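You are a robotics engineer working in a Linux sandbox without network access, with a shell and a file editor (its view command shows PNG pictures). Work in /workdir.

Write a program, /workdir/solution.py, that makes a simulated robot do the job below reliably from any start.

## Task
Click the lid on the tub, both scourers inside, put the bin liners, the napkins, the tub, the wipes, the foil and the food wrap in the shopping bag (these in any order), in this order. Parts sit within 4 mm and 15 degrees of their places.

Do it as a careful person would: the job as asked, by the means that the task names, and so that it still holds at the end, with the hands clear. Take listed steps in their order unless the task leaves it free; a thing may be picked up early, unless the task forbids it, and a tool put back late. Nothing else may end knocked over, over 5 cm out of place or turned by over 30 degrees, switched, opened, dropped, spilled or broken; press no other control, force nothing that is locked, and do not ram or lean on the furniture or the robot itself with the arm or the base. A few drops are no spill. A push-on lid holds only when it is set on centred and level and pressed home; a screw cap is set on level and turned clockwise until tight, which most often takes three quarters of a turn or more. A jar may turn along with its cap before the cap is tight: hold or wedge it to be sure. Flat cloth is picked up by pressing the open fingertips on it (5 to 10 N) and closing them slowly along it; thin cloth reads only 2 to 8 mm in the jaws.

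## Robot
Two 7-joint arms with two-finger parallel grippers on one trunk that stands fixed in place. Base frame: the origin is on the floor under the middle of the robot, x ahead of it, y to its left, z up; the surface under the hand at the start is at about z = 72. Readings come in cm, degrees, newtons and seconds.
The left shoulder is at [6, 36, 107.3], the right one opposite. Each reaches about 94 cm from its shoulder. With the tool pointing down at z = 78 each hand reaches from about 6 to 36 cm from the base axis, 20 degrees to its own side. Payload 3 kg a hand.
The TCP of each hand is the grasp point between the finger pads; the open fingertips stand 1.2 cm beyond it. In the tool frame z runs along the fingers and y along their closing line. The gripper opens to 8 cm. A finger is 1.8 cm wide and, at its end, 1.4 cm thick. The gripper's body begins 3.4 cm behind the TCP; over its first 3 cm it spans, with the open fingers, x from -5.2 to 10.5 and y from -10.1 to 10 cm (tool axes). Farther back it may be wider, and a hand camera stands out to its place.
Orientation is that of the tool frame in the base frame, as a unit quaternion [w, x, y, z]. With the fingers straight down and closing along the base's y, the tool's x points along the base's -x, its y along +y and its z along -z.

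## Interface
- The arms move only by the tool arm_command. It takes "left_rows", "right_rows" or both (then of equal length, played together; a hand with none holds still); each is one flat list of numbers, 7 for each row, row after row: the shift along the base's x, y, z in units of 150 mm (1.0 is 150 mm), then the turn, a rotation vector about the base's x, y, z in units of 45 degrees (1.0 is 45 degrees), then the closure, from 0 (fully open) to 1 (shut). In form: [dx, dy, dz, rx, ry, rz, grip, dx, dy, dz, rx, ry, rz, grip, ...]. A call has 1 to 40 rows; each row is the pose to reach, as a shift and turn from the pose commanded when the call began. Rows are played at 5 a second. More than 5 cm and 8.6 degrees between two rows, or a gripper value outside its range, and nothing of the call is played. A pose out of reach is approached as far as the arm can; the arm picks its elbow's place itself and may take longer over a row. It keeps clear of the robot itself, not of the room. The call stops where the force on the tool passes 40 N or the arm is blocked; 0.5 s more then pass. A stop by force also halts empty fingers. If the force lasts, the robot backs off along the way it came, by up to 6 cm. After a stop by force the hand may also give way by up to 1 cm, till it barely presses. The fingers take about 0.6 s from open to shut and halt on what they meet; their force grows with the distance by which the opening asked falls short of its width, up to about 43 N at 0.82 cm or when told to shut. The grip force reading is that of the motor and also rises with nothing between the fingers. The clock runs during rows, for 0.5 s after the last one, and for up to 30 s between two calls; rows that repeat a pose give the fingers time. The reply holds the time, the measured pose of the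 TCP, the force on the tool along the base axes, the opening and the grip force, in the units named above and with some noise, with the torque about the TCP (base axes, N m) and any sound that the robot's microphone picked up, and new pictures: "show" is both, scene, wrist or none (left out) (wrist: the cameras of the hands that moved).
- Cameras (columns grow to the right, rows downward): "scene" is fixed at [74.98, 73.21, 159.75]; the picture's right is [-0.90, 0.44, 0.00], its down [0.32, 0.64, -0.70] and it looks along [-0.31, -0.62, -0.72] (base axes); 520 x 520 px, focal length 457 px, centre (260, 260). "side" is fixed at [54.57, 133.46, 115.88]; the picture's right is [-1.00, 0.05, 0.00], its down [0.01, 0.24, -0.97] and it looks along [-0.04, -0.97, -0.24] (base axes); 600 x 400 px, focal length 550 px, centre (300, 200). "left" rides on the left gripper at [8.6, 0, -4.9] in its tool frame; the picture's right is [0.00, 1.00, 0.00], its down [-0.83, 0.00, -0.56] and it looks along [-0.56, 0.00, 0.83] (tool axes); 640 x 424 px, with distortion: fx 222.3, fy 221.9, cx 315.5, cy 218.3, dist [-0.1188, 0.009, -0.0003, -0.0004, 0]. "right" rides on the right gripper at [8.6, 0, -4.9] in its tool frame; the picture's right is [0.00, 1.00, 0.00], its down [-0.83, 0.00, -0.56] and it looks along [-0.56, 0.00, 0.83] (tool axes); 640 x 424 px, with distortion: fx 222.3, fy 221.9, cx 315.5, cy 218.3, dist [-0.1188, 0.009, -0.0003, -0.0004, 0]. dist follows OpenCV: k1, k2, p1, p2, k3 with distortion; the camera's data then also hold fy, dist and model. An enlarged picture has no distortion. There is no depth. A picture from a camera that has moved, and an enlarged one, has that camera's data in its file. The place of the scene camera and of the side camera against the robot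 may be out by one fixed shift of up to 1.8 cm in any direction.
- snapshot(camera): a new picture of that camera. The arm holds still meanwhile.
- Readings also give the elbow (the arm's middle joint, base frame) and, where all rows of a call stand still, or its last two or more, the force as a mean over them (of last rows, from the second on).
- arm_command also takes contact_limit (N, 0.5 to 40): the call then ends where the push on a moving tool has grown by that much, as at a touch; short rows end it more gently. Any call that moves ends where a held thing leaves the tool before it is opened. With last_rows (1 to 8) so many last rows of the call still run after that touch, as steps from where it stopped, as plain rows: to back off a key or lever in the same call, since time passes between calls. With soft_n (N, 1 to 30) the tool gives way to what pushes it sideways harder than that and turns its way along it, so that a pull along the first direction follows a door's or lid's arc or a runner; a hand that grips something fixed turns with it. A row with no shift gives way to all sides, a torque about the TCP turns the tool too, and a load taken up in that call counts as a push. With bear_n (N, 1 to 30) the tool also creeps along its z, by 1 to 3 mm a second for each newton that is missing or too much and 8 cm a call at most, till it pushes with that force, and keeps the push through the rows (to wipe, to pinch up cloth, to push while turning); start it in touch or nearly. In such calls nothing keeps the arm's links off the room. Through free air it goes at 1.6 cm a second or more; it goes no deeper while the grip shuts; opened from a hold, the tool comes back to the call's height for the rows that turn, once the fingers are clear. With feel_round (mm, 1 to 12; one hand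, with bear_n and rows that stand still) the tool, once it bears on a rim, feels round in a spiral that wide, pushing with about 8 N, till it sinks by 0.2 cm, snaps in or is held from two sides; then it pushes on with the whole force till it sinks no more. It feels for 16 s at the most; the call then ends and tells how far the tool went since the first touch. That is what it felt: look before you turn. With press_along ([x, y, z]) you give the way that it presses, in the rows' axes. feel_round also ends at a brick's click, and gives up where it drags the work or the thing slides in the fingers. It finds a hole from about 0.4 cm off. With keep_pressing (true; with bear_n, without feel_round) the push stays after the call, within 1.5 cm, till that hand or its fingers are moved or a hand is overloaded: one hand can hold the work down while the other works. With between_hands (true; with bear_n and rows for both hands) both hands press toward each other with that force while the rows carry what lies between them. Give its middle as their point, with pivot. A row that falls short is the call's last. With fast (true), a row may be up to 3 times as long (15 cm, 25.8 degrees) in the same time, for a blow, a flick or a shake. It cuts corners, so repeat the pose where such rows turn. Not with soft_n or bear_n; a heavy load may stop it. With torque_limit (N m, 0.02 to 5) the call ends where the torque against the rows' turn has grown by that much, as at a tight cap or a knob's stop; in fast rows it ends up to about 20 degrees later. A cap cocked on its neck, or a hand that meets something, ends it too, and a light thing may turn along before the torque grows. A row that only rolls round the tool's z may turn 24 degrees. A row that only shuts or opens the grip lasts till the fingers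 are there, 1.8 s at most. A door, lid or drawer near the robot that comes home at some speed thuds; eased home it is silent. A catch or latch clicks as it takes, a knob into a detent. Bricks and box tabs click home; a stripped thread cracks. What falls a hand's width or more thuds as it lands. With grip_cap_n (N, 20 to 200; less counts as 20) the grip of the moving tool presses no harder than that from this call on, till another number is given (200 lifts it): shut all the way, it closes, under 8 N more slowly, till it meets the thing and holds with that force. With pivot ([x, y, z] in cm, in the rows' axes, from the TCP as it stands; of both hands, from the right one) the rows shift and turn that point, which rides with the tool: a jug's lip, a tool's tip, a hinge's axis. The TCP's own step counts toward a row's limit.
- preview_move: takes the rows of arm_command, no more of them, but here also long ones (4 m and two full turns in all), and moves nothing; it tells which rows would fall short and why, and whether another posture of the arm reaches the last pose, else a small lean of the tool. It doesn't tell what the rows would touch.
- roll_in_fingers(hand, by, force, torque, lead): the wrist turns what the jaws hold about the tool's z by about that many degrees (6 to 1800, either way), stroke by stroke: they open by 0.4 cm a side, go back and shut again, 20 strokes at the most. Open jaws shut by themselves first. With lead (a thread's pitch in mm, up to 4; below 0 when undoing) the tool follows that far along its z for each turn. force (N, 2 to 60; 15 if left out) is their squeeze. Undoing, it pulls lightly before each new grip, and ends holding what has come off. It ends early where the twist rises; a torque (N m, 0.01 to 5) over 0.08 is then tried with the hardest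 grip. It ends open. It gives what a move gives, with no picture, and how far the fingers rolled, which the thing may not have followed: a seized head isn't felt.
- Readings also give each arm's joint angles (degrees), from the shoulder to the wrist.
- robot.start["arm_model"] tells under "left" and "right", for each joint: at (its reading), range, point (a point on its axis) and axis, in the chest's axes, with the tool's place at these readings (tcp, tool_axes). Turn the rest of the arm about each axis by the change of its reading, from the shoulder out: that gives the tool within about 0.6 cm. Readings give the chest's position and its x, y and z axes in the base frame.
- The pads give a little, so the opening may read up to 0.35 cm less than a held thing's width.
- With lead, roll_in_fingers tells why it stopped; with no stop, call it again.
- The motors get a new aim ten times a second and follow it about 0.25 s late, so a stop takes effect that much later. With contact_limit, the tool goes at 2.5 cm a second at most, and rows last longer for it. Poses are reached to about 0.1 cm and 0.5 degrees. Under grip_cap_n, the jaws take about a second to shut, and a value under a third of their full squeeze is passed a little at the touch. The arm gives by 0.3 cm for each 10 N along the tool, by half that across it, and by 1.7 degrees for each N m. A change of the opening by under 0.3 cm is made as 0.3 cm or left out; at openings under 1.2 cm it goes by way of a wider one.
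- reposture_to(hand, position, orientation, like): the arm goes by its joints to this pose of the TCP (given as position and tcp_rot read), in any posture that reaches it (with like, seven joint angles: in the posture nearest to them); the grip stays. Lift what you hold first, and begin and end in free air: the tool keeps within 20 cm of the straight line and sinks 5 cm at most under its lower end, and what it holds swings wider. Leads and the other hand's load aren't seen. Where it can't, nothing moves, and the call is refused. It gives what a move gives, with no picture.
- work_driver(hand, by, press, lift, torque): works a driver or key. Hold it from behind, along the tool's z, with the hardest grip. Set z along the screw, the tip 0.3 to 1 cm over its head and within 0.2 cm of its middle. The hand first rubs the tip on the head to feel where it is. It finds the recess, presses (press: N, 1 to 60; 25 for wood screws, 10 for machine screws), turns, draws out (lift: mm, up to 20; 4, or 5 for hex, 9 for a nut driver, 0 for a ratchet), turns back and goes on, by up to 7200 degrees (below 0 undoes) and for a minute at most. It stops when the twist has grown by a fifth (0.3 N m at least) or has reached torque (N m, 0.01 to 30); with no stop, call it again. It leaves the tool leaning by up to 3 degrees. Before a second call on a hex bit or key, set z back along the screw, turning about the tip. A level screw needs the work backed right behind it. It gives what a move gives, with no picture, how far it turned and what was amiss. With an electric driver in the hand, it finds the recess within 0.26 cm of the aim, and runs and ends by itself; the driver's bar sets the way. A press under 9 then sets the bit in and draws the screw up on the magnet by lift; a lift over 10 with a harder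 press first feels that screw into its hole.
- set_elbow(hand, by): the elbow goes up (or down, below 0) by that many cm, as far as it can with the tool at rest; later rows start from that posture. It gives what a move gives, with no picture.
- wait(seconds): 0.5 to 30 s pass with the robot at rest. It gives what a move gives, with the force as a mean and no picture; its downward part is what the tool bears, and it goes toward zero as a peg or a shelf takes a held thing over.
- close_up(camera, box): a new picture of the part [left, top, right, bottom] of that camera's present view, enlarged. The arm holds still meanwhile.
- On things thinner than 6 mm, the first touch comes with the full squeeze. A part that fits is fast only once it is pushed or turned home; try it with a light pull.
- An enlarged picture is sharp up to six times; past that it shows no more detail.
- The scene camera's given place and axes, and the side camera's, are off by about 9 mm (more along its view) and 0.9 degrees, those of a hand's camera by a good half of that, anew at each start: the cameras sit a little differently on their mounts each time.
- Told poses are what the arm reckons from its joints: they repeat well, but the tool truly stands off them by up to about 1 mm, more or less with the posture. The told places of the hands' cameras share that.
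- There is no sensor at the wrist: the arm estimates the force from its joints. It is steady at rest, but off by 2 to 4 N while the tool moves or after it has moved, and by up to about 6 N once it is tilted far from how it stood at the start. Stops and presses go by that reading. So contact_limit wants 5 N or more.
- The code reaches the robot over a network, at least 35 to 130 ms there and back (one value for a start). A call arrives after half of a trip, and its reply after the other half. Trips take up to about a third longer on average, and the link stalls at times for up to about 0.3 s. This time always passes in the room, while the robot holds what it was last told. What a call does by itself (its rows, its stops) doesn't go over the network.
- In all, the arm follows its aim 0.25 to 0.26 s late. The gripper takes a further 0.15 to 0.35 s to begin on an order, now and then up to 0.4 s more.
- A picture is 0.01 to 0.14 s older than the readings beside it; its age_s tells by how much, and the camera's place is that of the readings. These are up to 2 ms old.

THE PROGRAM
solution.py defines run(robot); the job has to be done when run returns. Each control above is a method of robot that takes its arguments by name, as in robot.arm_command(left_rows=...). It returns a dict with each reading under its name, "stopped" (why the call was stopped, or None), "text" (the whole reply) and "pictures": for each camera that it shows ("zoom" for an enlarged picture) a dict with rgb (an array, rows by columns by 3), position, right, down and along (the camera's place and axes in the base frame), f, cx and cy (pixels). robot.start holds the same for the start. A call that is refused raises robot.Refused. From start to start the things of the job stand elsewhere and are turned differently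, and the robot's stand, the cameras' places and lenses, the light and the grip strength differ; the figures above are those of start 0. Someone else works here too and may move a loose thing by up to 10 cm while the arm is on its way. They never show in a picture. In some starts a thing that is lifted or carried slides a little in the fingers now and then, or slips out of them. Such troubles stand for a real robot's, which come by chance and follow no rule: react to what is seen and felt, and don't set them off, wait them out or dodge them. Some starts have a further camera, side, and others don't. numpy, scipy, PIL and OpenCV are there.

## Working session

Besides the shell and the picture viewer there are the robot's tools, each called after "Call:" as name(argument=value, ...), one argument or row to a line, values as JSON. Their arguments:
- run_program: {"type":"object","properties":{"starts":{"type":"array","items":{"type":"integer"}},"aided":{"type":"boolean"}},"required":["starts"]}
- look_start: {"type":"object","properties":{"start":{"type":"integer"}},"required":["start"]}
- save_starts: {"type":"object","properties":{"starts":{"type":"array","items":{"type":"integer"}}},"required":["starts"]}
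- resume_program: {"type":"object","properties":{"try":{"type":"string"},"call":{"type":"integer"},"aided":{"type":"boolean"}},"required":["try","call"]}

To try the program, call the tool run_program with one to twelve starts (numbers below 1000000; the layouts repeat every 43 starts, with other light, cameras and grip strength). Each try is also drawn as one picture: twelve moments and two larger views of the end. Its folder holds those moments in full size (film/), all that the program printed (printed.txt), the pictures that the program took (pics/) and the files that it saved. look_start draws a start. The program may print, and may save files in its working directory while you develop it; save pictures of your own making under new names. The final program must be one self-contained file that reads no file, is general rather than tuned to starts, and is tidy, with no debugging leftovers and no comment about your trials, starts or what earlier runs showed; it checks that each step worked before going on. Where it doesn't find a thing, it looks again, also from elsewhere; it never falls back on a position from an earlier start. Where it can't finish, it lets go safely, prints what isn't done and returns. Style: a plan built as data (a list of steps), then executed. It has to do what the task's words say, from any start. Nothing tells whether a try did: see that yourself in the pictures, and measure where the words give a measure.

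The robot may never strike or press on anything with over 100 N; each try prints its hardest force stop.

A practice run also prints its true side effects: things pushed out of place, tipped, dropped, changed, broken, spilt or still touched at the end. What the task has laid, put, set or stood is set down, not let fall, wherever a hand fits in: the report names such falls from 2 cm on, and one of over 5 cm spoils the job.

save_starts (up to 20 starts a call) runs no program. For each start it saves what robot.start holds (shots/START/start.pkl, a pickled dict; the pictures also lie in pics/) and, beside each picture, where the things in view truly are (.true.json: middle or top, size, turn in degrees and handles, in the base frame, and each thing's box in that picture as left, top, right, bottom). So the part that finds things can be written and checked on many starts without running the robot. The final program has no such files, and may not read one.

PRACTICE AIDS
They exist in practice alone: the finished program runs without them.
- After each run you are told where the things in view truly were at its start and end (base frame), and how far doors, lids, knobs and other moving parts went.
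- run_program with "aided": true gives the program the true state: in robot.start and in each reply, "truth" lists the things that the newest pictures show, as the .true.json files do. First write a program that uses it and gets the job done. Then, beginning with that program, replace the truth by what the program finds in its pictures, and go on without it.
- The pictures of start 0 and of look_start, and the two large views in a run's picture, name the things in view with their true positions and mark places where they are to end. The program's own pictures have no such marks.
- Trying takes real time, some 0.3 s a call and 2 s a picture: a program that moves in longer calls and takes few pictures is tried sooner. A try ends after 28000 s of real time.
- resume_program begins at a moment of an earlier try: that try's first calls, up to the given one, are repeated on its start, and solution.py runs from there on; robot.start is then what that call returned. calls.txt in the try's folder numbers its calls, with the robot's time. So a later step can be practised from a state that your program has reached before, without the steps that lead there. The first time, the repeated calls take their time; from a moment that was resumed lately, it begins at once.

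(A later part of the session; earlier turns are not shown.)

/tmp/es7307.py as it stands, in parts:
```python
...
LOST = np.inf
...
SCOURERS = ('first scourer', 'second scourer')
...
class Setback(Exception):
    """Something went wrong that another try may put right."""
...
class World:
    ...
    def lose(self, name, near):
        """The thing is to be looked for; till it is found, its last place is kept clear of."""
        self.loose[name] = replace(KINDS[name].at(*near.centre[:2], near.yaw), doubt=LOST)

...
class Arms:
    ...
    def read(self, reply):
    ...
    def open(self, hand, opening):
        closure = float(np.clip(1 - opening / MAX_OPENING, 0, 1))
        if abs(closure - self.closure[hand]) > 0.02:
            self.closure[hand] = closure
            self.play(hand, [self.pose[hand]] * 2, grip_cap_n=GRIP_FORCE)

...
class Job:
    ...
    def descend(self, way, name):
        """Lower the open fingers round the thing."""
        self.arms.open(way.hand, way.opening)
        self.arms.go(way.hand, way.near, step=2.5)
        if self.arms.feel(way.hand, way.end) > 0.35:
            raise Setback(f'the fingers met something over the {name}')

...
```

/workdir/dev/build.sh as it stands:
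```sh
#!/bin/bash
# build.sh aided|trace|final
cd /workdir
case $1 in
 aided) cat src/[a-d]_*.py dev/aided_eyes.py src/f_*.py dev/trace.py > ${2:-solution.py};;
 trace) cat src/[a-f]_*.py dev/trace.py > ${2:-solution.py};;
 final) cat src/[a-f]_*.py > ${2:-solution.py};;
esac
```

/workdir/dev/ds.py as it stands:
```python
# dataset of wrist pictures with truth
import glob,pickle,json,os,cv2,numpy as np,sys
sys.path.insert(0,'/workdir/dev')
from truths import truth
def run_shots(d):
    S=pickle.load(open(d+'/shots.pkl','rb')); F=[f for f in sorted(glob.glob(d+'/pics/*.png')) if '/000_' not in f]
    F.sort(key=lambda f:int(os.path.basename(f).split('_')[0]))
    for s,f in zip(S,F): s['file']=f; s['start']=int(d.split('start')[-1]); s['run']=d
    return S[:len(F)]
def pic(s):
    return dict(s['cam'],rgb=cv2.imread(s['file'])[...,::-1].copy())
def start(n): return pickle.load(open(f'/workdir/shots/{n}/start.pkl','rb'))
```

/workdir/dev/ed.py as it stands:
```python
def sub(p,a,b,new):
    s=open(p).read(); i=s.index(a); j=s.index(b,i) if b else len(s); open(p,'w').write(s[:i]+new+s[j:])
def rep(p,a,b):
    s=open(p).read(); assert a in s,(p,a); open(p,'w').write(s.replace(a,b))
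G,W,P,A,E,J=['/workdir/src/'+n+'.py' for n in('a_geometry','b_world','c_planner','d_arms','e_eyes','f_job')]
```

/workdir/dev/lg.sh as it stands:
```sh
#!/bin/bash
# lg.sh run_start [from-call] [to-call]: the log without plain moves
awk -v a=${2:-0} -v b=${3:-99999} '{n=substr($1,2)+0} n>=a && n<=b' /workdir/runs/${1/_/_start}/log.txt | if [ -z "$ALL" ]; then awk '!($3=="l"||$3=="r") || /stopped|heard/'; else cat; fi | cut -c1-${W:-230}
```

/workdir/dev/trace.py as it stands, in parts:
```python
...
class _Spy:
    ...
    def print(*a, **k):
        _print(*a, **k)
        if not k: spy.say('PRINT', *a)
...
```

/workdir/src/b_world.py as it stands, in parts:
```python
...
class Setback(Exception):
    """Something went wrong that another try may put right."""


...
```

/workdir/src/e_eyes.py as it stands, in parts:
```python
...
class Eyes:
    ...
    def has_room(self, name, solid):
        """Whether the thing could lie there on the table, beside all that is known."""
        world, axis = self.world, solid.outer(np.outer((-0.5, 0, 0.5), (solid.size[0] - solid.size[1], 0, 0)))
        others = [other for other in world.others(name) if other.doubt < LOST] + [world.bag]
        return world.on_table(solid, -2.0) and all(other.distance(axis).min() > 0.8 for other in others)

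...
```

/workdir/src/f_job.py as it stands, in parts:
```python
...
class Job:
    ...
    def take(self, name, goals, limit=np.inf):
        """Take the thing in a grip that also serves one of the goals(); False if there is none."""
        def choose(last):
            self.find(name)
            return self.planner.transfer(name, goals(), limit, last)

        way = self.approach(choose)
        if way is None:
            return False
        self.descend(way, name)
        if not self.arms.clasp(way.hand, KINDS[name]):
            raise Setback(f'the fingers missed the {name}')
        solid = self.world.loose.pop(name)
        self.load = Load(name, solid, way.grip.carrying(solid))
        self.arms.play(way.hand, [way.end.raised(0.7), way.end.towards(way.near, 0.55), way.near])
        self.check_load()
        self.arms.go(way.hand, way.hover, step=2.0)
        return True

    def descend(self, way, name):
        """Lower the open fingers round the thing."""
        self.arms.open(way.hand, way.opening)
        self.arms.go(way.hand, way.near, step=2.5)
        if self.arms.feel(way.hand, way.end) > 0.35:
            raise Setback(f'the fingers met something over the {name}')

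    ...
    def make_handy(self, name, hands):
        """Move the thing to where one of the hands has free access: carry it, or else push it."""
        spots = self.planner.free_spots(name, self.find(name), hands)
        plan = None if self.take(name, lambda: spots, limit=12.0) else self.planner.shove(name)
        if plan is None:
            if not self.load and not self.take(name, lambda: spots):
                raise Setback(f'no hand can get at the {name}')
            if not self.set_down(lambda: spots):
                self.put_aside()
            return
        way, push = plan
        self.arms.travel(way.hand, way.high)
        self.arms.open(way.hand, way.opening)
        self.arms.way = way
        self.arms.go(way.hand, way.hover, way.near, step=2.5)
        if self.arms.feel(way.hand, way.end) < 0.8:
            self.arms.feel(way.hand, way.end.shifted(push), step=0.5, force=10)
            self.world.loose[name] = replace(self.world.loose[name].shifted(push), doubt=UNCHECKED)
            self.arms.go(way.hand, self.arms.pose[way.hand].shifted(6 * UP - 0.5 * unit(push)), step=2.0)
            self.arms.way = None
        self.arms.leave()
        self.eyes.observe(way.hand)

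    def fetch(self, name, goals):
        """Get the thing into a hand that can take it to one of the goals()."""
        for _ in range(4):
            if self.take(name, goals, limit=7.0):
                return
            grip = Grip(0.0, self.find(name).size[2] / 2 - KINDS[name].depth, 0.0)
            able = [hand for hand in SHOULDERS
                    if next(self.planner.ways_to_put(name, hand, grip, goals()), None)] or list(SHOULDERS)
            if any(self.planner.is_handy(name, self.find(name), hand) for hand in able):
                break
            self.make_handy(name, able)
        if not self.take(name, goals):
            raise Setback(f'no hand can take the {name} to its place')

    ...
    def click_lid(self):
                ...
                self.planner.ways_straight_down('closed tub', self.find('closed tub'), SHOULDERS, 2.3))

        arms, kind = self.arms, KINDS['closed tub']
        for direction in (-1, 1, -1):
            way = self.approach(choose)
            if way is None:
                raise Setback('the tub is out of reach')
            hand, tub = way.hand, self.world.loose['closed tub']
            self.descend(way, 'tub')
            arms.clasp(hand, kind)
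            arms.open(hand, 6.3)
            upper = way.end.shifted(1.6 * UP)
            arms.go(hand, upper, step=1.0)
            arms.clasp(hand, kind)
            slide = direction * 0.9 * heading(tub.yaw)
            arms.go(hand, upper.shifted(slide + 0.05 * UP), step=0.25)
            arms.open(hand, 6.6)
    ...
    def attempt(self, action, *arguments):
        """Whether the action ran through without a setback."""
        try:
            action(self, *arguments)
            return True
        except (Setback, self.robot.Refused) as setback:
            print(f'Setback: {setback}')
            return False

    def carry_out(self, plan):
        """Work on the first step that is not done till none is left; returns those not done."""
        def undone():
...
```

View /workdir/runs/040_start0/film.png

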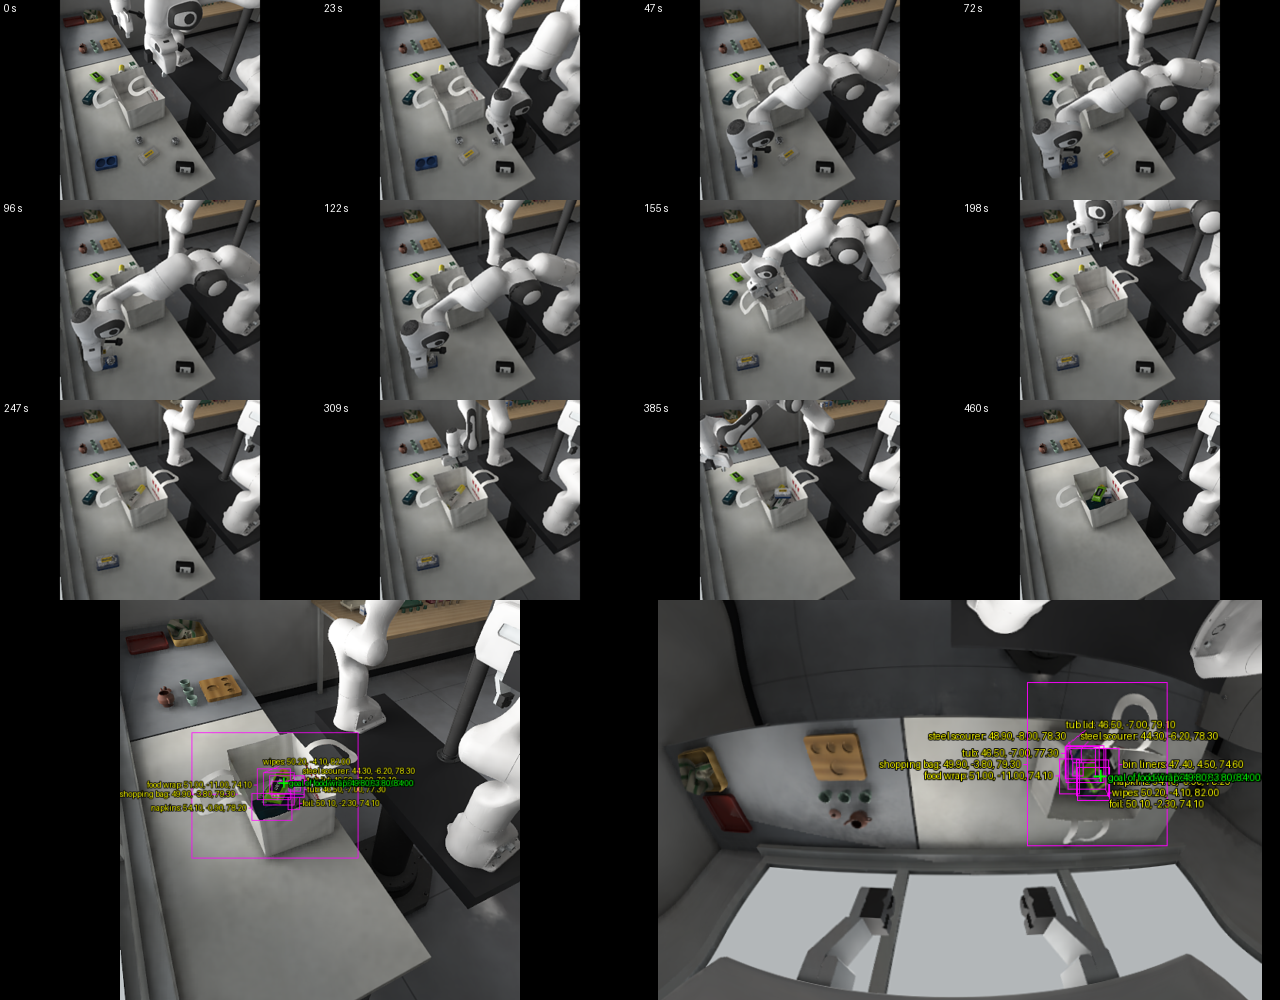

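```bash
cd /workdir; export OMP_NUM_THREADS=1; cat dev/eye.py | head -60; python3 dev/vis.py foil:040_3:4 foil:040_3:7 foil:040_3:21 foil:040_3:50 bin:040_3:44 bin:040_3:53
```

```text
import sys,os,pickle,importlib.util,numpy as np,time
sys.path.insert(0,'/workdir/dev')
os.system(f'/workdir/dev/build.sh final /tmp/es{os.getpid()}.py')
sp=importlib.util.spec_from_file_location('es',f'/tmp/es{os.getpid()}.py'); M=importlib.util.module_from_spec(sp); sys.modules['es']=M; sp.loader.exec_module(M)
from es import *
from ds import *
cv2.setNumThreads(1)
np.set_printoptions(precision=2,suppress=True,linewidth=200)
TRUE_NAMES={'tub lid':'lid','steel scourer':'first scourer'}
def true_solid(t):
    n=TRUE_NAMES.get(t['name'],t['name'])
    if n not in KINDS: return n,None
    yaw=t.get('yaw',0)+(90 if n in('wipes','food wrap','bin liners') else 0)
    if 'corners' in t:
        c=np.array(t['corners']); yaw=bearing(max([c[1]-c[0]+c[2]-c[3],c[2]-c[1]+c[3]-c[0]],key=np.linalg.norm))
    return n,Solid(vec(*t['centre']),yaw,vec(*KINDS[n].size),KINDS[n].roll)
def start_pose(s,h):
    w,x,y,z=s[h+'_tcp_rot']; turn=Rotation.from_quat([x,y,z,w])*Rotation.from_matrix(FINGERS_DOWN.T); yaw,roll,pitch=turn.as_euler('ZXY',degrees=True)
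    return Pose(vec(*s[h+'_position']),yaw,pitch,roll)
NOMOUNT=np.zeros(4)
def runs(pat='01[024]_* 029_*'): return sorted(d for p in pat.split() for d in glob.glob('/workdir/runs/'+p))
AX=vec(-.56,0,.83)
def calib(v,q,g=(0,0,0,0),sp=(.8,.8,.8,1.2),rounds=5):
    x,y0,y1,z0,z1=q
    parts=[('dark',np.array([(x,s*(4+y),z) for y in(y0,y1) for z in(z0,z1)])) for s in(1,-1)]
    def place(a):
        R=Rotation.from_rotvec(a[3]*AX,degrees=True).as_matrix().T
        return v.pose.axes@R, v.pose.at+v.pose.axes@(CAMERA_AT-R@(CAMERA_AT+a[:3]))
    return match(v,parts,place,g,sp,lambda p:True,rounds)
def mount_of(a): return a
def draw(v,parts,turn,shift,im,col=(0,0,255),k=1):
    for c,P in parts:
        for u,w in v.project(v.outline(P@turn.T+shift,60)[0]):
            if abs(u)<2000 and abs(w)<2000: cv2.circle(im,(int(u*k+k/2),int(w*k+k/2)),1,col,-1)
def world_of(s):
    w=World(); w.bag=Solid(**s['bag']); w.table=TABLE.at(w.bag.centre[0]+10.8,w.bag.centre[1],0)
    w.loose={n:Solid(**x) for n,x in s['loose'].items()}; w.seated=dict(s['seated'])
    for n,x in s['packed'].items(): w.pack(n,Solid(**x))
    w.covered='closed tub' in(*w.loose,*w.packed,s['load'] and s['load'][0]); return w
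def load_of(s): return s['load'] and Load(s['load'][0],KINDS[s['load'][0]].at(0,0,0),Grip(**s['load'][1]))
foil:040_3:4 merit 0.52 seen 0.22 doubt 9.42 [0.92 0.75] off [0.03 0.02 0.  ] true [ 37.1 -40.   74.1] -81.0 belief None
foil:040_3:7 merit 0.95 seen 1.00 doubt 0.31 [0.93 0.99] off [-0.07 -0.01  0.  ] true [ 37.1 -40.   74.1] -81.0 belief None
foil:040_3:21 merit 0.93 seen 1.00 doubt 0.28 [0.92 0.97] off [-0.11 -0.06  0.  ] true [ 37.1 -40.   74.1] -81.0 belief None
foil:040_3:50 merit 0.89 seen 1.00 doubt 0.43 [0.89 0.9 ] off [ 0.01 -0.33  0.  ] true [ 37.1 -40.   74.1] -81.0 belief None
bin:040_3:44 merit 0.33 seen 1.00 doubt 0.47 [0.23 0.59] off [-0.85  2.36  0.  ] true [71.6  6.5 74.6] -25.0 belief [71.75  6.38 74.6 ]
bin:040_3:53 merit 0.24 seen 1.00 doubt 0.34 [0.15 0.47] off [ 1.51 -0.94  0.  ] true [71.6  6.5 74.6] -25.0 belief [73.13  5.79 74.6 ]
```

View /tmp/a.png

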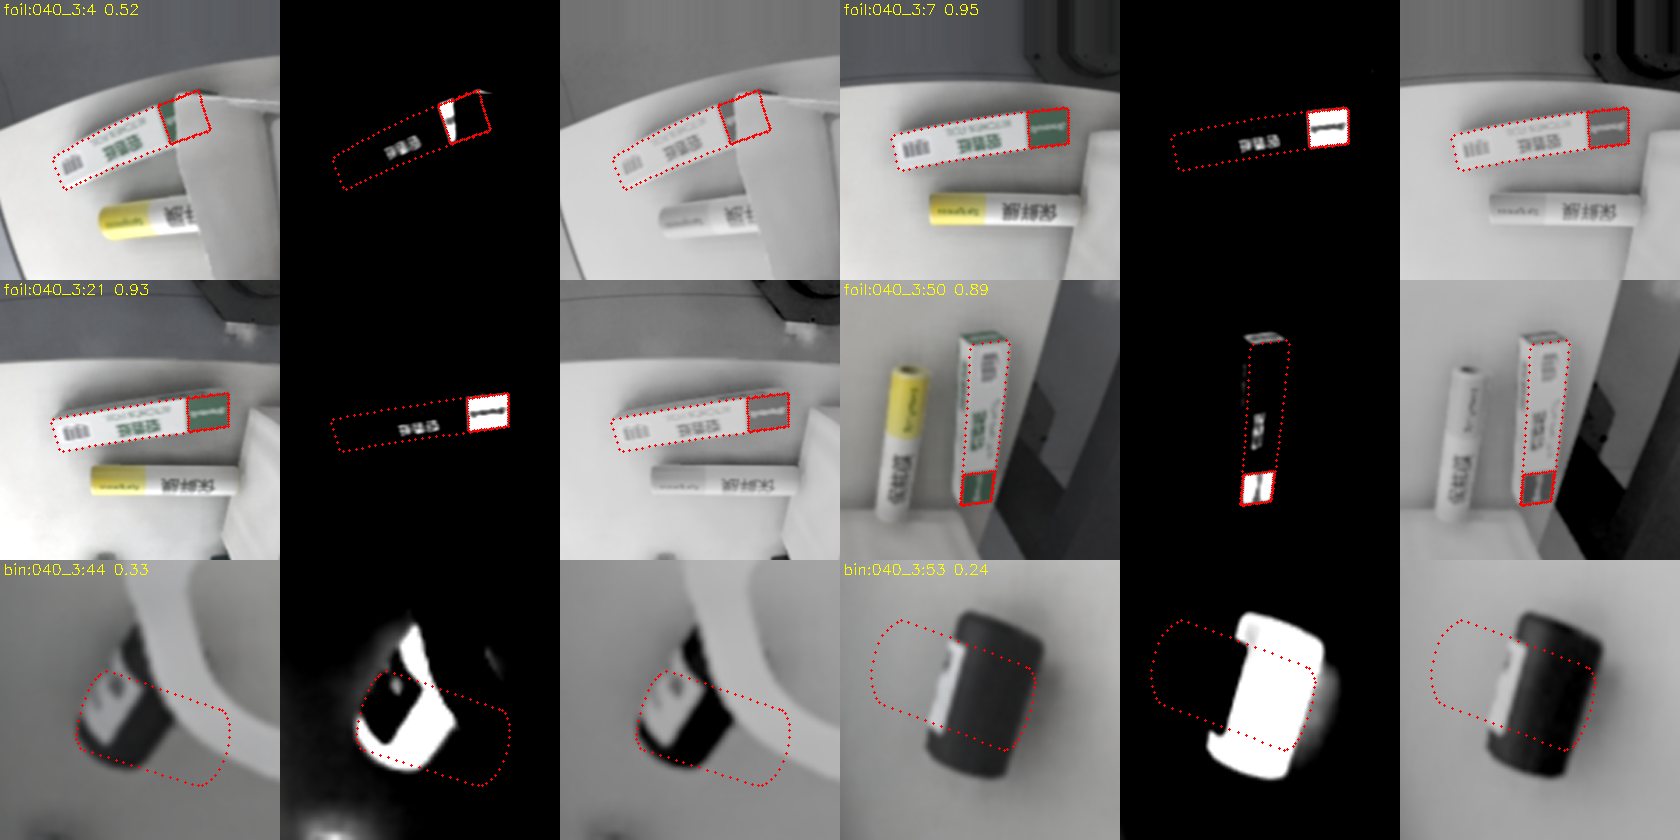

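```bash
cd /workdir; cat > /tmp/e3.py <<'EOF'
exec(open('/workdir/dev/ed.py').read())
rep(E,'''        """Whether the thing could lie there on the table, beside all that is known."""
''','''        """Whether the thing could lie there; print can pass for a scourer, so they give way to all else."""
''')
rep(E,'''        others = [other for other in world.others(name) if other.doubt < LOST] + [world.bag]
''','''        ignored = (name,) if name in SCOURERS else (name, *SCOURERS)
        others = [other for other in world.others(*ignored) if other.doubt < LOST] + [world.bag]
''')
rep(J,'''                raise Setback(f'no hand can get at the {name}')
''','''                raise Setback(f'no hand can get at the {name}', name)
''')
rep(J,'''raise Setback(f'no hand can take the {name} to its place')''','''raise Setback(f'no hand can take the {name} to its place', name)''')
rep(J,'''raise Setback(f'the fingers missed the {name}')''','''raise Setback(f'the fingers missed the {name}', name)''')
rep(J,'''raise Setback(f'the fingers met something over the {name}')''','''raise Setback(f'the fingers met something over the {name}', name)''')
rep(J,"self.descend(way, 'tub')","self.descend(way, 'closed tub')")
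rep(J,'''            print(f'Setback: {setback}')
''','''            print(f'Setback: {setback}')
            suspect = getattr(setback, 'suspect', None)
            if suspect in self.world.loose:
                self.world.lose(suspect, self.world.loose[suspect])
''')
rep(W,'''    """Something went wrong that another try may put right."""
''','''    """Something went wrong that another try may put right; a suspect is a thing to find anew."""

    def __init__(self, message, suspect=None):
        super().__init__(message)
        self.suspect = suspect
''')
EOF
python3 /tmp/e3.py; dev/build.sh trace; python3 -c "import solution"; dev/lg.sh 040_0 150 | cut -c1-200
```

```text
#150 t=208.2 transfer 0.1s food wrap right c1.7 [ 52.8 -37.4  74.7] y69 p15 r0 o6.8 0.0 step[0. 0.]
#158 t=221.0 placement 0.0s food wrap right c1.0 [ 50.5 -10.4  75. ] y39 p15 r-10 o4.9 0.0 step[-0.1  2.1]
#161 t=225.9 seen 0.9s   
#162 t=225.9 placement 0.0s food wrap right c1.0 [ 50.5 -10.4  75. ] y39 p15 r-10 o4.9 0.0 step[-0.1  2.1]
#165 t=233.5 r 12 [50.61, -10.43, 74.77] F [0.3, 0.4, -0.3] w 4.18 ff 17.2 {'contact_limit': 8} stopped in row 11 (right hand): the force on the tool changed by as much as was asked; the commanded pos
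#170 t=239.1 seen 0.6s @food wr (50.9,-10.9,39) d0.25 e0.14  
#170 t=239.1 ===== put_in_bag ['bin liners']
#172 t=239.1 preview left hand would fall short: row 7, 8, 9, 10 (row 7: the arm would meet the other arm; short by 9.9 cm and 18.0 degrees; no clear posture reaches the last pose from here; it does w
#174 t=246.8 transfer 3.4s bin liners left c2.3 [46.3 45.4 75.2] y-29 p0 r0 o7.8 0.0 step[0. 0.]
#176 t=249.4 seen 1.0s bin line (46.5,45.5,151) d0.24 e0.20  
#178 t=249.4 transfer 0.2s bin liners left c1.8 [46.5 45.5 75.2] y-29 p0 r0 o7.8 0.0 step[0. 0.]
#180 t=252.7 seen 1.2s bin line (46.5,45.6,151) d0.16 e0.23  
#182 t=252.7 transfer 0.2s bin liners left c1.7 [46.5 45.6 75.2] y-29 p0 r0 o7.8 0.0 step[0. 0.]
#190 t=265.8 placement 0.1s bin liners left c1.7 [47.5  4.3 75.5] y44 p0 r20 o5.9 0.0 step[ 0.4 -1.2]
#193 t=271.6 seen 0.1s   
#194 t=271.6 placement 0.1s bin liners left c1.4 [47.5  4.2 75.5] y44 p0 r20 o5.9 0.0 step[ 0.4 -1.2]
#197 t=278.7 l 11 [47.5, 4.26, 75.14] F [0.7, 1.0, -0.4] w 5.13 ff 20.9 {'contact_limit': 8} stopped in row 11 (left hand): the force on the tool changed by as much as was asked; the commanded pose no
#202 t=285.0 seen 0.1s @bin lin (47.4,4.4,44) d0.24 e0.09  
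#202 t=285.0 ===== put_in_bag ['foil']
#204 t=285.0 preview right hand would fall short: row 8, 9, 10, 11 (row 8: the arm would meet the other arm; short by 7.6 cm and 28.0 degrees; no clear posture reaches the last pose from here; it does
#206 t=289.4 transfer 0.4s foil right c1.3 [ 40.6 -36.4  75.3] y-87 p0 r0 o6.8 0.0 step[0. 0.]
#209 t=294.3 seen 0.9s napkins (78.7,-22.6,46) d0.50 e0.12; wipes (70.1,-43.6,109) d0.30 e0.15; foil (40.5,-36.4,272) d0.21 e0.01  
#211 t=294.3 transfer 0.0s foil right c0.7 [ 40.5 -36.4  75.3] y-88 p0 r0 o6.8 0.0 step[0. 0.]
#213 t=297.3 seen 0.6s foil (40.5,-36.4,272) d0.17 e0.01  
#215 t=297.3 transfer 0.0s foil right c0.7 [ 40.5 -36.4  75.3] y-88 p0 r0 o6.8 0.0 step[0. 0.]
#223 t=310.3 placement 0.0s foil right c0.6 [50.1 -2.8 75.6] y42 p0 r0 o4.9 0.0 step[0. 0.]
#226 t=316.8 seen 0.5s   
#227 t=316.8 placement 0.0s foil right c0.3 [50.1 -2.8 75.6] y42 p0 r0 o4.9 0.0 step[0. 0.]
#230 t=324.1 r 12 [50.1, -2.79, 75.34] F [0.4, -0.2, -0.2] w 4.12 ff 16.9 {'contact_limit': 8} stopped in row 11 (right hand): the force on the tool changed by as much as was asked; the commanded pose
#235 t=329.7 seen 0.3s @food wr (50.9,-10.9,39) d0.23 e0.10; @bin lin (47.4,4.3,44) d0.24 e0.22; @foil (50.0,-3.1,42) d0.24 e0.24  
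#235 t=329.7 ===== put_in_bag ['closed tub']
#237 t=329.7 preview left hand would fall short: row 8, 9, 10, 11 (row 8: the arm would meet the other arm; short by 9.5 cm and 40.0 degrees; no clear posture reaches the last pose from here)
#239 t=334.0 transfer 0.2s closed tub left c2.6 [79.5 26.3 75.6] y-13 p0 r0 o8.0 0.0 step[0. 0.]
#242 t=339.2 seen 0.4s   
#244 t=339.2 transfer 0.1s closed tub left c2.0 [79.5 26.3 75.6] y-13 p0 r0 o8.0 0.0 step[0. 0.]
#246 t=341.7 seen 0.6s   
#248 t=341.7 transfer 0.1s closed tub left c1.9 [79.4 26.3 75.6] y-13 p0 r0 o8.0 0.0 step[0. 0.]
#256 t=353.0 placement 0.0s closed tub left c1.8 [47.4 -7.4 81.4] y-203 p-15 r0 o6.5 -0.36 step[0.5 0.5]
#260 t=361.9 seen 0.1s   
#261 t=361.9 placement 0.0s closed tub left c1.3 [47.4 -7.4 81.4] y-203 p-15 r0 o6.5 -0.36 step[0.5 0.5]
#269 t=372.6 seen 0.1s @bin lin (47.5,4.3,44) d0.24 e0.27; @closed  (47.0,-7.2,156) d0.21 e0.31  
#269 t=372.6 ===== put_in_bag ['napkins']
#271 t=372.6 preview right hand would fall short: row 6, 7, 8, 9 (row 6: the arm would meet the other arm; short by 21.3 cm and 30.0 degrees; no clear posture reaches the last pose from here; it does 
#274 t=380.8 transfer 0.3s napkins right c1.4 [ 78.7 -22.6  74.8] y47 p0 r0 o8.0 0.0 step[0. 0.]
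#277 t=386.0 seen 0.5s napkins (78.8,-22.7,46) d0.24 e0.16  
#279 t=386.0 transfer 0.0s napkins right c0.7 [ 78.8 -22.7  74.8] y46 p0 r0 o8.0 0.0 step[0. 0.]
#281 t=388.6 seen 0.4s napkins (78.7,-22.7,46) d0.17 e0.06  
#283 t=388.6 transfer 0.0s napkins right c0.6 [ 78.7 -22.7  74.8] y46 p0 r0 o8.0 0.0 step[0. 0.]
#288 t=397.8 r 2 [78.67, -22.65, 74.77] F [1.6, 0.0, -0.9] w 4.39 ff 2.7  stopped in row 2 (right hand): the held thing left the tool; the commanded pose is now the measured one
#292 t=401.2 placement 0.0s napkins right c0.6 [54.2 -1.1 79.3] y-0 p0 r0 o6.3 0.0 step[-1.2 -0.7]
#295 t=405.6 seen 0.2s @bin lin (47.5,4.3,44) d0.23 e0.22; @closed  (46.8,-7.2,156) d0.20 e0.10  
#296 t=405.6 placement 0.0s napkins right c0.3 [54.2 -1.1 79.3] y-0 p0 r0 o6.3 0.0 step[-1.2 -0.7]
#304 t=418.3 seen 0.2s @closed  (46.7,-7.2,156) d0.20 e0.03; @napkins (53.9,-1.3,-1) d0.22 e0.34  
#304 t=418.3 ===== put_in_bag ['wipes']
#306 t=418.3 transfer 0.0s wipes right c0.5 [ 70.1 -43.6  74. ] y-71 p0 r0 o8.0 0.0 step[0. 0.]
#309 t=423.2 seen 0.3s wipes (70.0,-43.5,108) d0.24 e0.07  
#311 t=423.2 transfer 0.0s wipes right c0.5 [ 70.  -43.5  74. ] y-72 p0 r0 o8.0 0.0 step[0. 0.]
#313 t=425.7 seen 0.3s wipes (70.1,-43.4,108) d0.17 e0.07  
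#315 t=425.7 transfer 0.0s wipes right c0.4 [ 70.1 -43.4  74. ] y-72 p0 r0 o8.0 0.0 step[0. 0.]
#323 t=437.4 placement 0.0s wipes right c0.4 [50.3 -3.8 82.9] y48 p0 r0 o6.6 0.0 step[-0.1  0.1]
#325 t=443.6 r 19 [50.58, -4.56, 98.0] F [-1.2, -0.5, -1.4] w 4.71 ff 2.8  stopped in row 19 (right hand): the held thing left the tool; the commanded pose is now the measured one
#327 t=444.6 seen 0.1s @closed  (46.7,-7.3,156) d0.20 e0.09  
#328 t=444.6 placement 0.0s wipes right c0.1 [50.3 -3.8 82.9] y48 p0 r0 o6.6 0.0 step[-0.1  0.1]
#331 t=450.8 r 11 [50.38, -3.83, 82.49] F [-0.6, 0.2, 3.6] w 4.73 ff 3.0 {'contact_limit': 8} stopped in row 11 (right hand): the force on the tool changed by as much as was asked; the commanded pose 
#336 t=455.8 seen 0.1s @wipes (50.1,-4.4,48) d0.20 e0.30  
#336 t=455.8 ===== withdraw []
#337 t=459.6 PRINT Done.
```

Call:
run_program(
  starts=[1,2,3,4,5,6],
  aided=true,
)

```text
start 1: the program ran to its end; ended at 434 s after 327 calls; force stops 0; side effects: none; picture: runs/041_start1/film.png
truly, at the start (base frame, cm): tub middle [35.7, 13.4, 73.0], turned -100.0 degrees; steel scourer middle [30.4, 26.6, 73.7], turned 105.0 degrees; steel scourer middle [66.6, -1.4, 73.7], turned 5.0 degrees; tub lid middle [42.1, 35.1, 73.4], turned -46.0 degrees; bin liners middle [55.2, 22.6, 74.6], turned 106.0 degrees; shopping bag middle [42.4, -14.0, 79.2]; napkins middle [60.9, -35.1, 74.1], turned 3.0 degrees; wipes middle [54.4, -56.8, 73.6], turned 76.0 degrees; foil middle [31.7, -43.5, 74.1], turned -88.0 degrees; food wrap middle [39.5, -47.6, 74.1], turned 171.0 degrees
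truly, at the end (base frame, cm): tub middle [38.2, -17.5, 77.3], turned 157.0 degrees; steel scourer middle [40.5, -18.4, 78.3], turned 81.0 degrees; steel scourer middle [35.9, -16.5, 78.4], turned -106.0 degrees; tub lid middle [38.2, -17.5, 79.1], turned 157.0 degrees; bin liners middle [38.2, -5.0, 74.6], turned 135.0 degrees; shopping bag middle [41.6, -13.8, 79.3]; napkins middle [45.4, -11.3, 78.3]; wipes middle [41.7, -14.5, 82.0]; foil middle [40.8, -13.0, 74.2], turned 43.0 degrees; food wrap middle [42.0, -20.9, 74.1], turned 129.0 degrees
Done.
end 434.4

start 2: the program ran to its end; ended at 466 s after 346 calls; force stops 0; side effects: none; picture: runs/041_start2/film.png
truly, at the start (base frame, cm): tub middle [70.4, 36.2, 73.0], turned 23.0 degrees; steel scourer middle [56.0, 52.4, 73.7], turned -117.0 degrees; steel scourer middle [53.5, 36.6, 73.7], turned -57.0 degrees; tub lid middle [73.3, 47.9, 73.4], turned -12.0 degrees; bin liners middle [88.9, 19.5, 74.6], turned 162.0 degrees; shopping bag middle [62.4, 6.0, 79.2]; napkins middle [85.3, -22.7, 74.1], turned 36.0 degrees; wipes middle [84.5, -34.5, 73.6], turned -95.0 degrees; foil middle [51.1, -26.3, 74.1], turned -80.0 degrees; food wrap middle [63.3, -21.7, 74.1], turned 176.0 degrees
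truly, at the end (base frame, cm): tub middle [57.8, 2.8, 77.3], turned -22.0 degrees; steel scourer middle [60.0, 1.9, 78.4], turned -171.0 degrees; steel scourer middle [55.6, 3.9, 78.4], turned -80.0 degrees; tub lid middle [57.8, 2.8, 79.1], turned -22.0 degrees; bin liners middle [58.5, 14.9, 74.6], turned -46.0 degrees; shopping bag middle [61.7, 6.0, 79.3]; napkins middle [65.5, 8.6, 78.3]; wipes middle [61.3, 5.0, 82.1]; foil middle [61.7, 7.1, 74.1], turned -138.0 degrees; food wrap middle [62.1, -1.0, 74.1], turned 129.0 degrees
Done.
end 466.0

start 3: the program ran to its end; ended at 532 s after 386 calls; force stops 0; side effects: none; picture: runs/041_start3/film.png
truly, at the start (base frame, cm): tub middle [54.2, 21.0, 73.0], turned -43.0 degrees; steel scourer middle [55.7, 37.4, 73.7], turned 162.0 degrees; steel scourer middle [78.1, 24.3, 73.7], turned 59.0 degrees; tub lid middle [39.7, 34.4, 73.4], turned -147.0 degrees; bin liners middle [71.6, 6.5, 74.6], turned -115.0 degrees; shopping bag middle [47.4, -9.0, 79.2]; napkins middle [64.8, -20.5, 74.1], turned -85.0 degrees; wipes middle [69.2, -47.8, 73.6], turned 65.0 degrees; foil middle [37.1, -40.0, 74.1], turned -81.0 degrees; food wrap middle [46.1, -36.2, 74.1], turned -180.0 degrees
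truly, at the end (base frame, cm): tub middle [41.2, -12.5, 77.3], turned -22.0 degrees; steel scourer middle [38.9, -11.5, 78.3], turned 146.0 degrees; steel scourer middle [43.4, -13.5, 78.3], turned 35.0 degrees; tub lid middle [41.2, -12.5, 79.1], turned 158.0 degrees; bin liners middle [41.0, -0.7, 74.6], turned 135.0 degrees; shopping bag middle [44.5, -9.1, 79.3]; napkins middle [48.9, -6.3, 78.2]; wipes middle [44.6, -9.4, 82.0]; foil middle [44.4, -8.2, 74.1], turned 44.0 degrees; food wrap middle [45.1, -16.7, 74.1], turned -51.0 degrees
Done.
end 531.8

start 4: the program ran to its end; ended at 453 s after 322 calls; force stops 0; side effects: none; picture: runs/041_start4/film.png
truly, at the start (base frame, cm): tub middle [55.8, 50.7, 73.0], turned -84.0 degrees; steel scourer middle [49.6, 41.0, 73.7], turned 81.0 degrees; steel scourer middle [62.9, 31.6, 73.7], turned 46.0 degrees; tub lid middle [75.4, 38.5, 73.4], turned 140.0 degrees; bin liners middle [88.9, 30.7, 74.6], turned -171.0 degrees; shopping bag middle [62.4, 6.0, 79.2]; napkins middle [70.4, -21.5, 74.1], turned -71.0 degrees; wipes middle [81.6, -22.3, 73.6], turned 168.0 degrees; foil middle [51.3, -33.9, 74.1], turned -91.0 degrees; food wrap middle [57.8, -30.5, 74.1], turned 1.0 degrees
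truly, at the end (base frame, cm): tub middle [58.4, 2.3, 77.3], turned 158.0 degrees; steel scourer middle [56.1, 3.3, 78.4], turned -123.0 degrees; steel scourer middle [60.7, 1.5, 78.4], turned -66.0 degrees; tub lid middle [58.4, 2.3, 79.1], turned -22.0 degrees; bin liners middle [59.5, 13.8, 74.6], turned -50.0 degrees; shopping bag middle [61.9, 5.9, 79.3]; napkins middle [65.8, 8.4, 78.3]; wipes middle [61.8, 5.3, 82.0]; foil middle [61.9, 7.6, 74.1], turned -138.0 degrees; food wrap middle [62.3, -0.3, 74.1], turned 128.0 degrees
Done.
end 453.1

start 5: the program ran to its end; ended at 458 s after 366 calls; force stops 0; side effects: none; picture: runs/041_start5/film.png
truly, at the start (base frame, cm): tub middle [54.8, 8.0, 73.0], turned 171.0 degrees; steel scourer middle [39.6, 21.2, 73.7], turned -36.0 degrees; steel scourer middle [42.4, 2.8, 73.7], turned 129.0 degrees; tub lid middle [71.2, 0.6, 73.4], turned -81.0 degrees; bin liners middle [60.9, 20.7, 74.6], turned 100.0 degrees; shopping bag middle [47.4, -19.0, 79.2]; napkins middle [79.0, -40.6, 74.1], turned -5.0 degrees; wipes middle [65.0, -68.8, 73.6], turned -122.0 degrees; foil middle [36.6, -47.1, 74.1], turned 95.0 degrees; food wrap middle [47.7, -46.6, 74.1], turned -176.0 degrees
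truly, at the end (base frame, cm): tub middle [42.9, -22.3, 77.3], turned -20.0 degrees; steel scourer middle [45.3, -23.0, 78.3], turned 127.0 degrees; steel scourer middle [40.6, -21.4, 78.3], turned 15.0 degrees; tub lid middle [42.9, -22.3, 79.1], turned 160.0 degrees; bin liners middle [43.8, -10.9, 74.6], turned -47.0 degrees; shopping bag middle [46.7, -19.0, 79.3]; napkins middle [50.3, -15.9, 78.3]; wipes middle [45.9, -20.0, 82.1]; foil middle [46.5, -17.6, 74.1], turned 42.0 degrees; food wrap middle [47.2, -26.3, 74.1], turned -50.0 degrees
Done.
end 458.4

start 6: the program ran to its end; ended at 437 s after 356 calls; force stops 0; side effects: none; picture: runs/041_start6/film.png
truly, at the start (base frame, cm): tub middle [61.2, 35.8, 73.0], turned -105.0 degrees; steel scourer middle [49.5, 42.1, 73.7], turned 87.0 degrees; steel scourer middle [40.9, 20.8, 73.7], turned -34.0 degrees; tub lid middle [52.8, 21.4, 73.4], turned 94.0 degrees; bin liners middle [79.1, 16.4, 74.6], turned 157.0 degrees; shopping bag middle [52.4, -4.0, 79.2]; napkins middle [72.3, -30.3, 74.1], turned -130.0 degrees; wipes middle [69.3, -47.3, 73.6], turned -128.0 degrees; foil middle [41.6, -31.6, 74.1], turned -100.0 degrees; food wrap middle [50.7, -33.5, 74.1], turned 179.0 degrees
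truly, at the end (base frame, cm): tub middle [45.7, -6.7, 77.3], turned 162.0 degrees; steel scourer middle [48.1, -7.4, 78.3], turned 61.0 degrees; steel scourer middle [43.3, -6.0, 78.3], turned 165.0 degrees; tub lid middle [45.7, -6.7, 79.1], turned -18.0 degrees; bin liners middle [45.9, 4.8, 74.6], turned -45.0 degrees; shopping bag middle [49.3, -3.8, 79.3]; napkins middle [53.1, -0.9, 78.3]; wipes middle [48.9, -4.3, 82.1]; foil middle [49.1, -2.5, 74.1], turned -137.0 degrees; food wrap middle [50.1, -10.9, 74.1], turned 129.0 degrees
Setback: the closed tub slipped out
Done.
end 436.6
```

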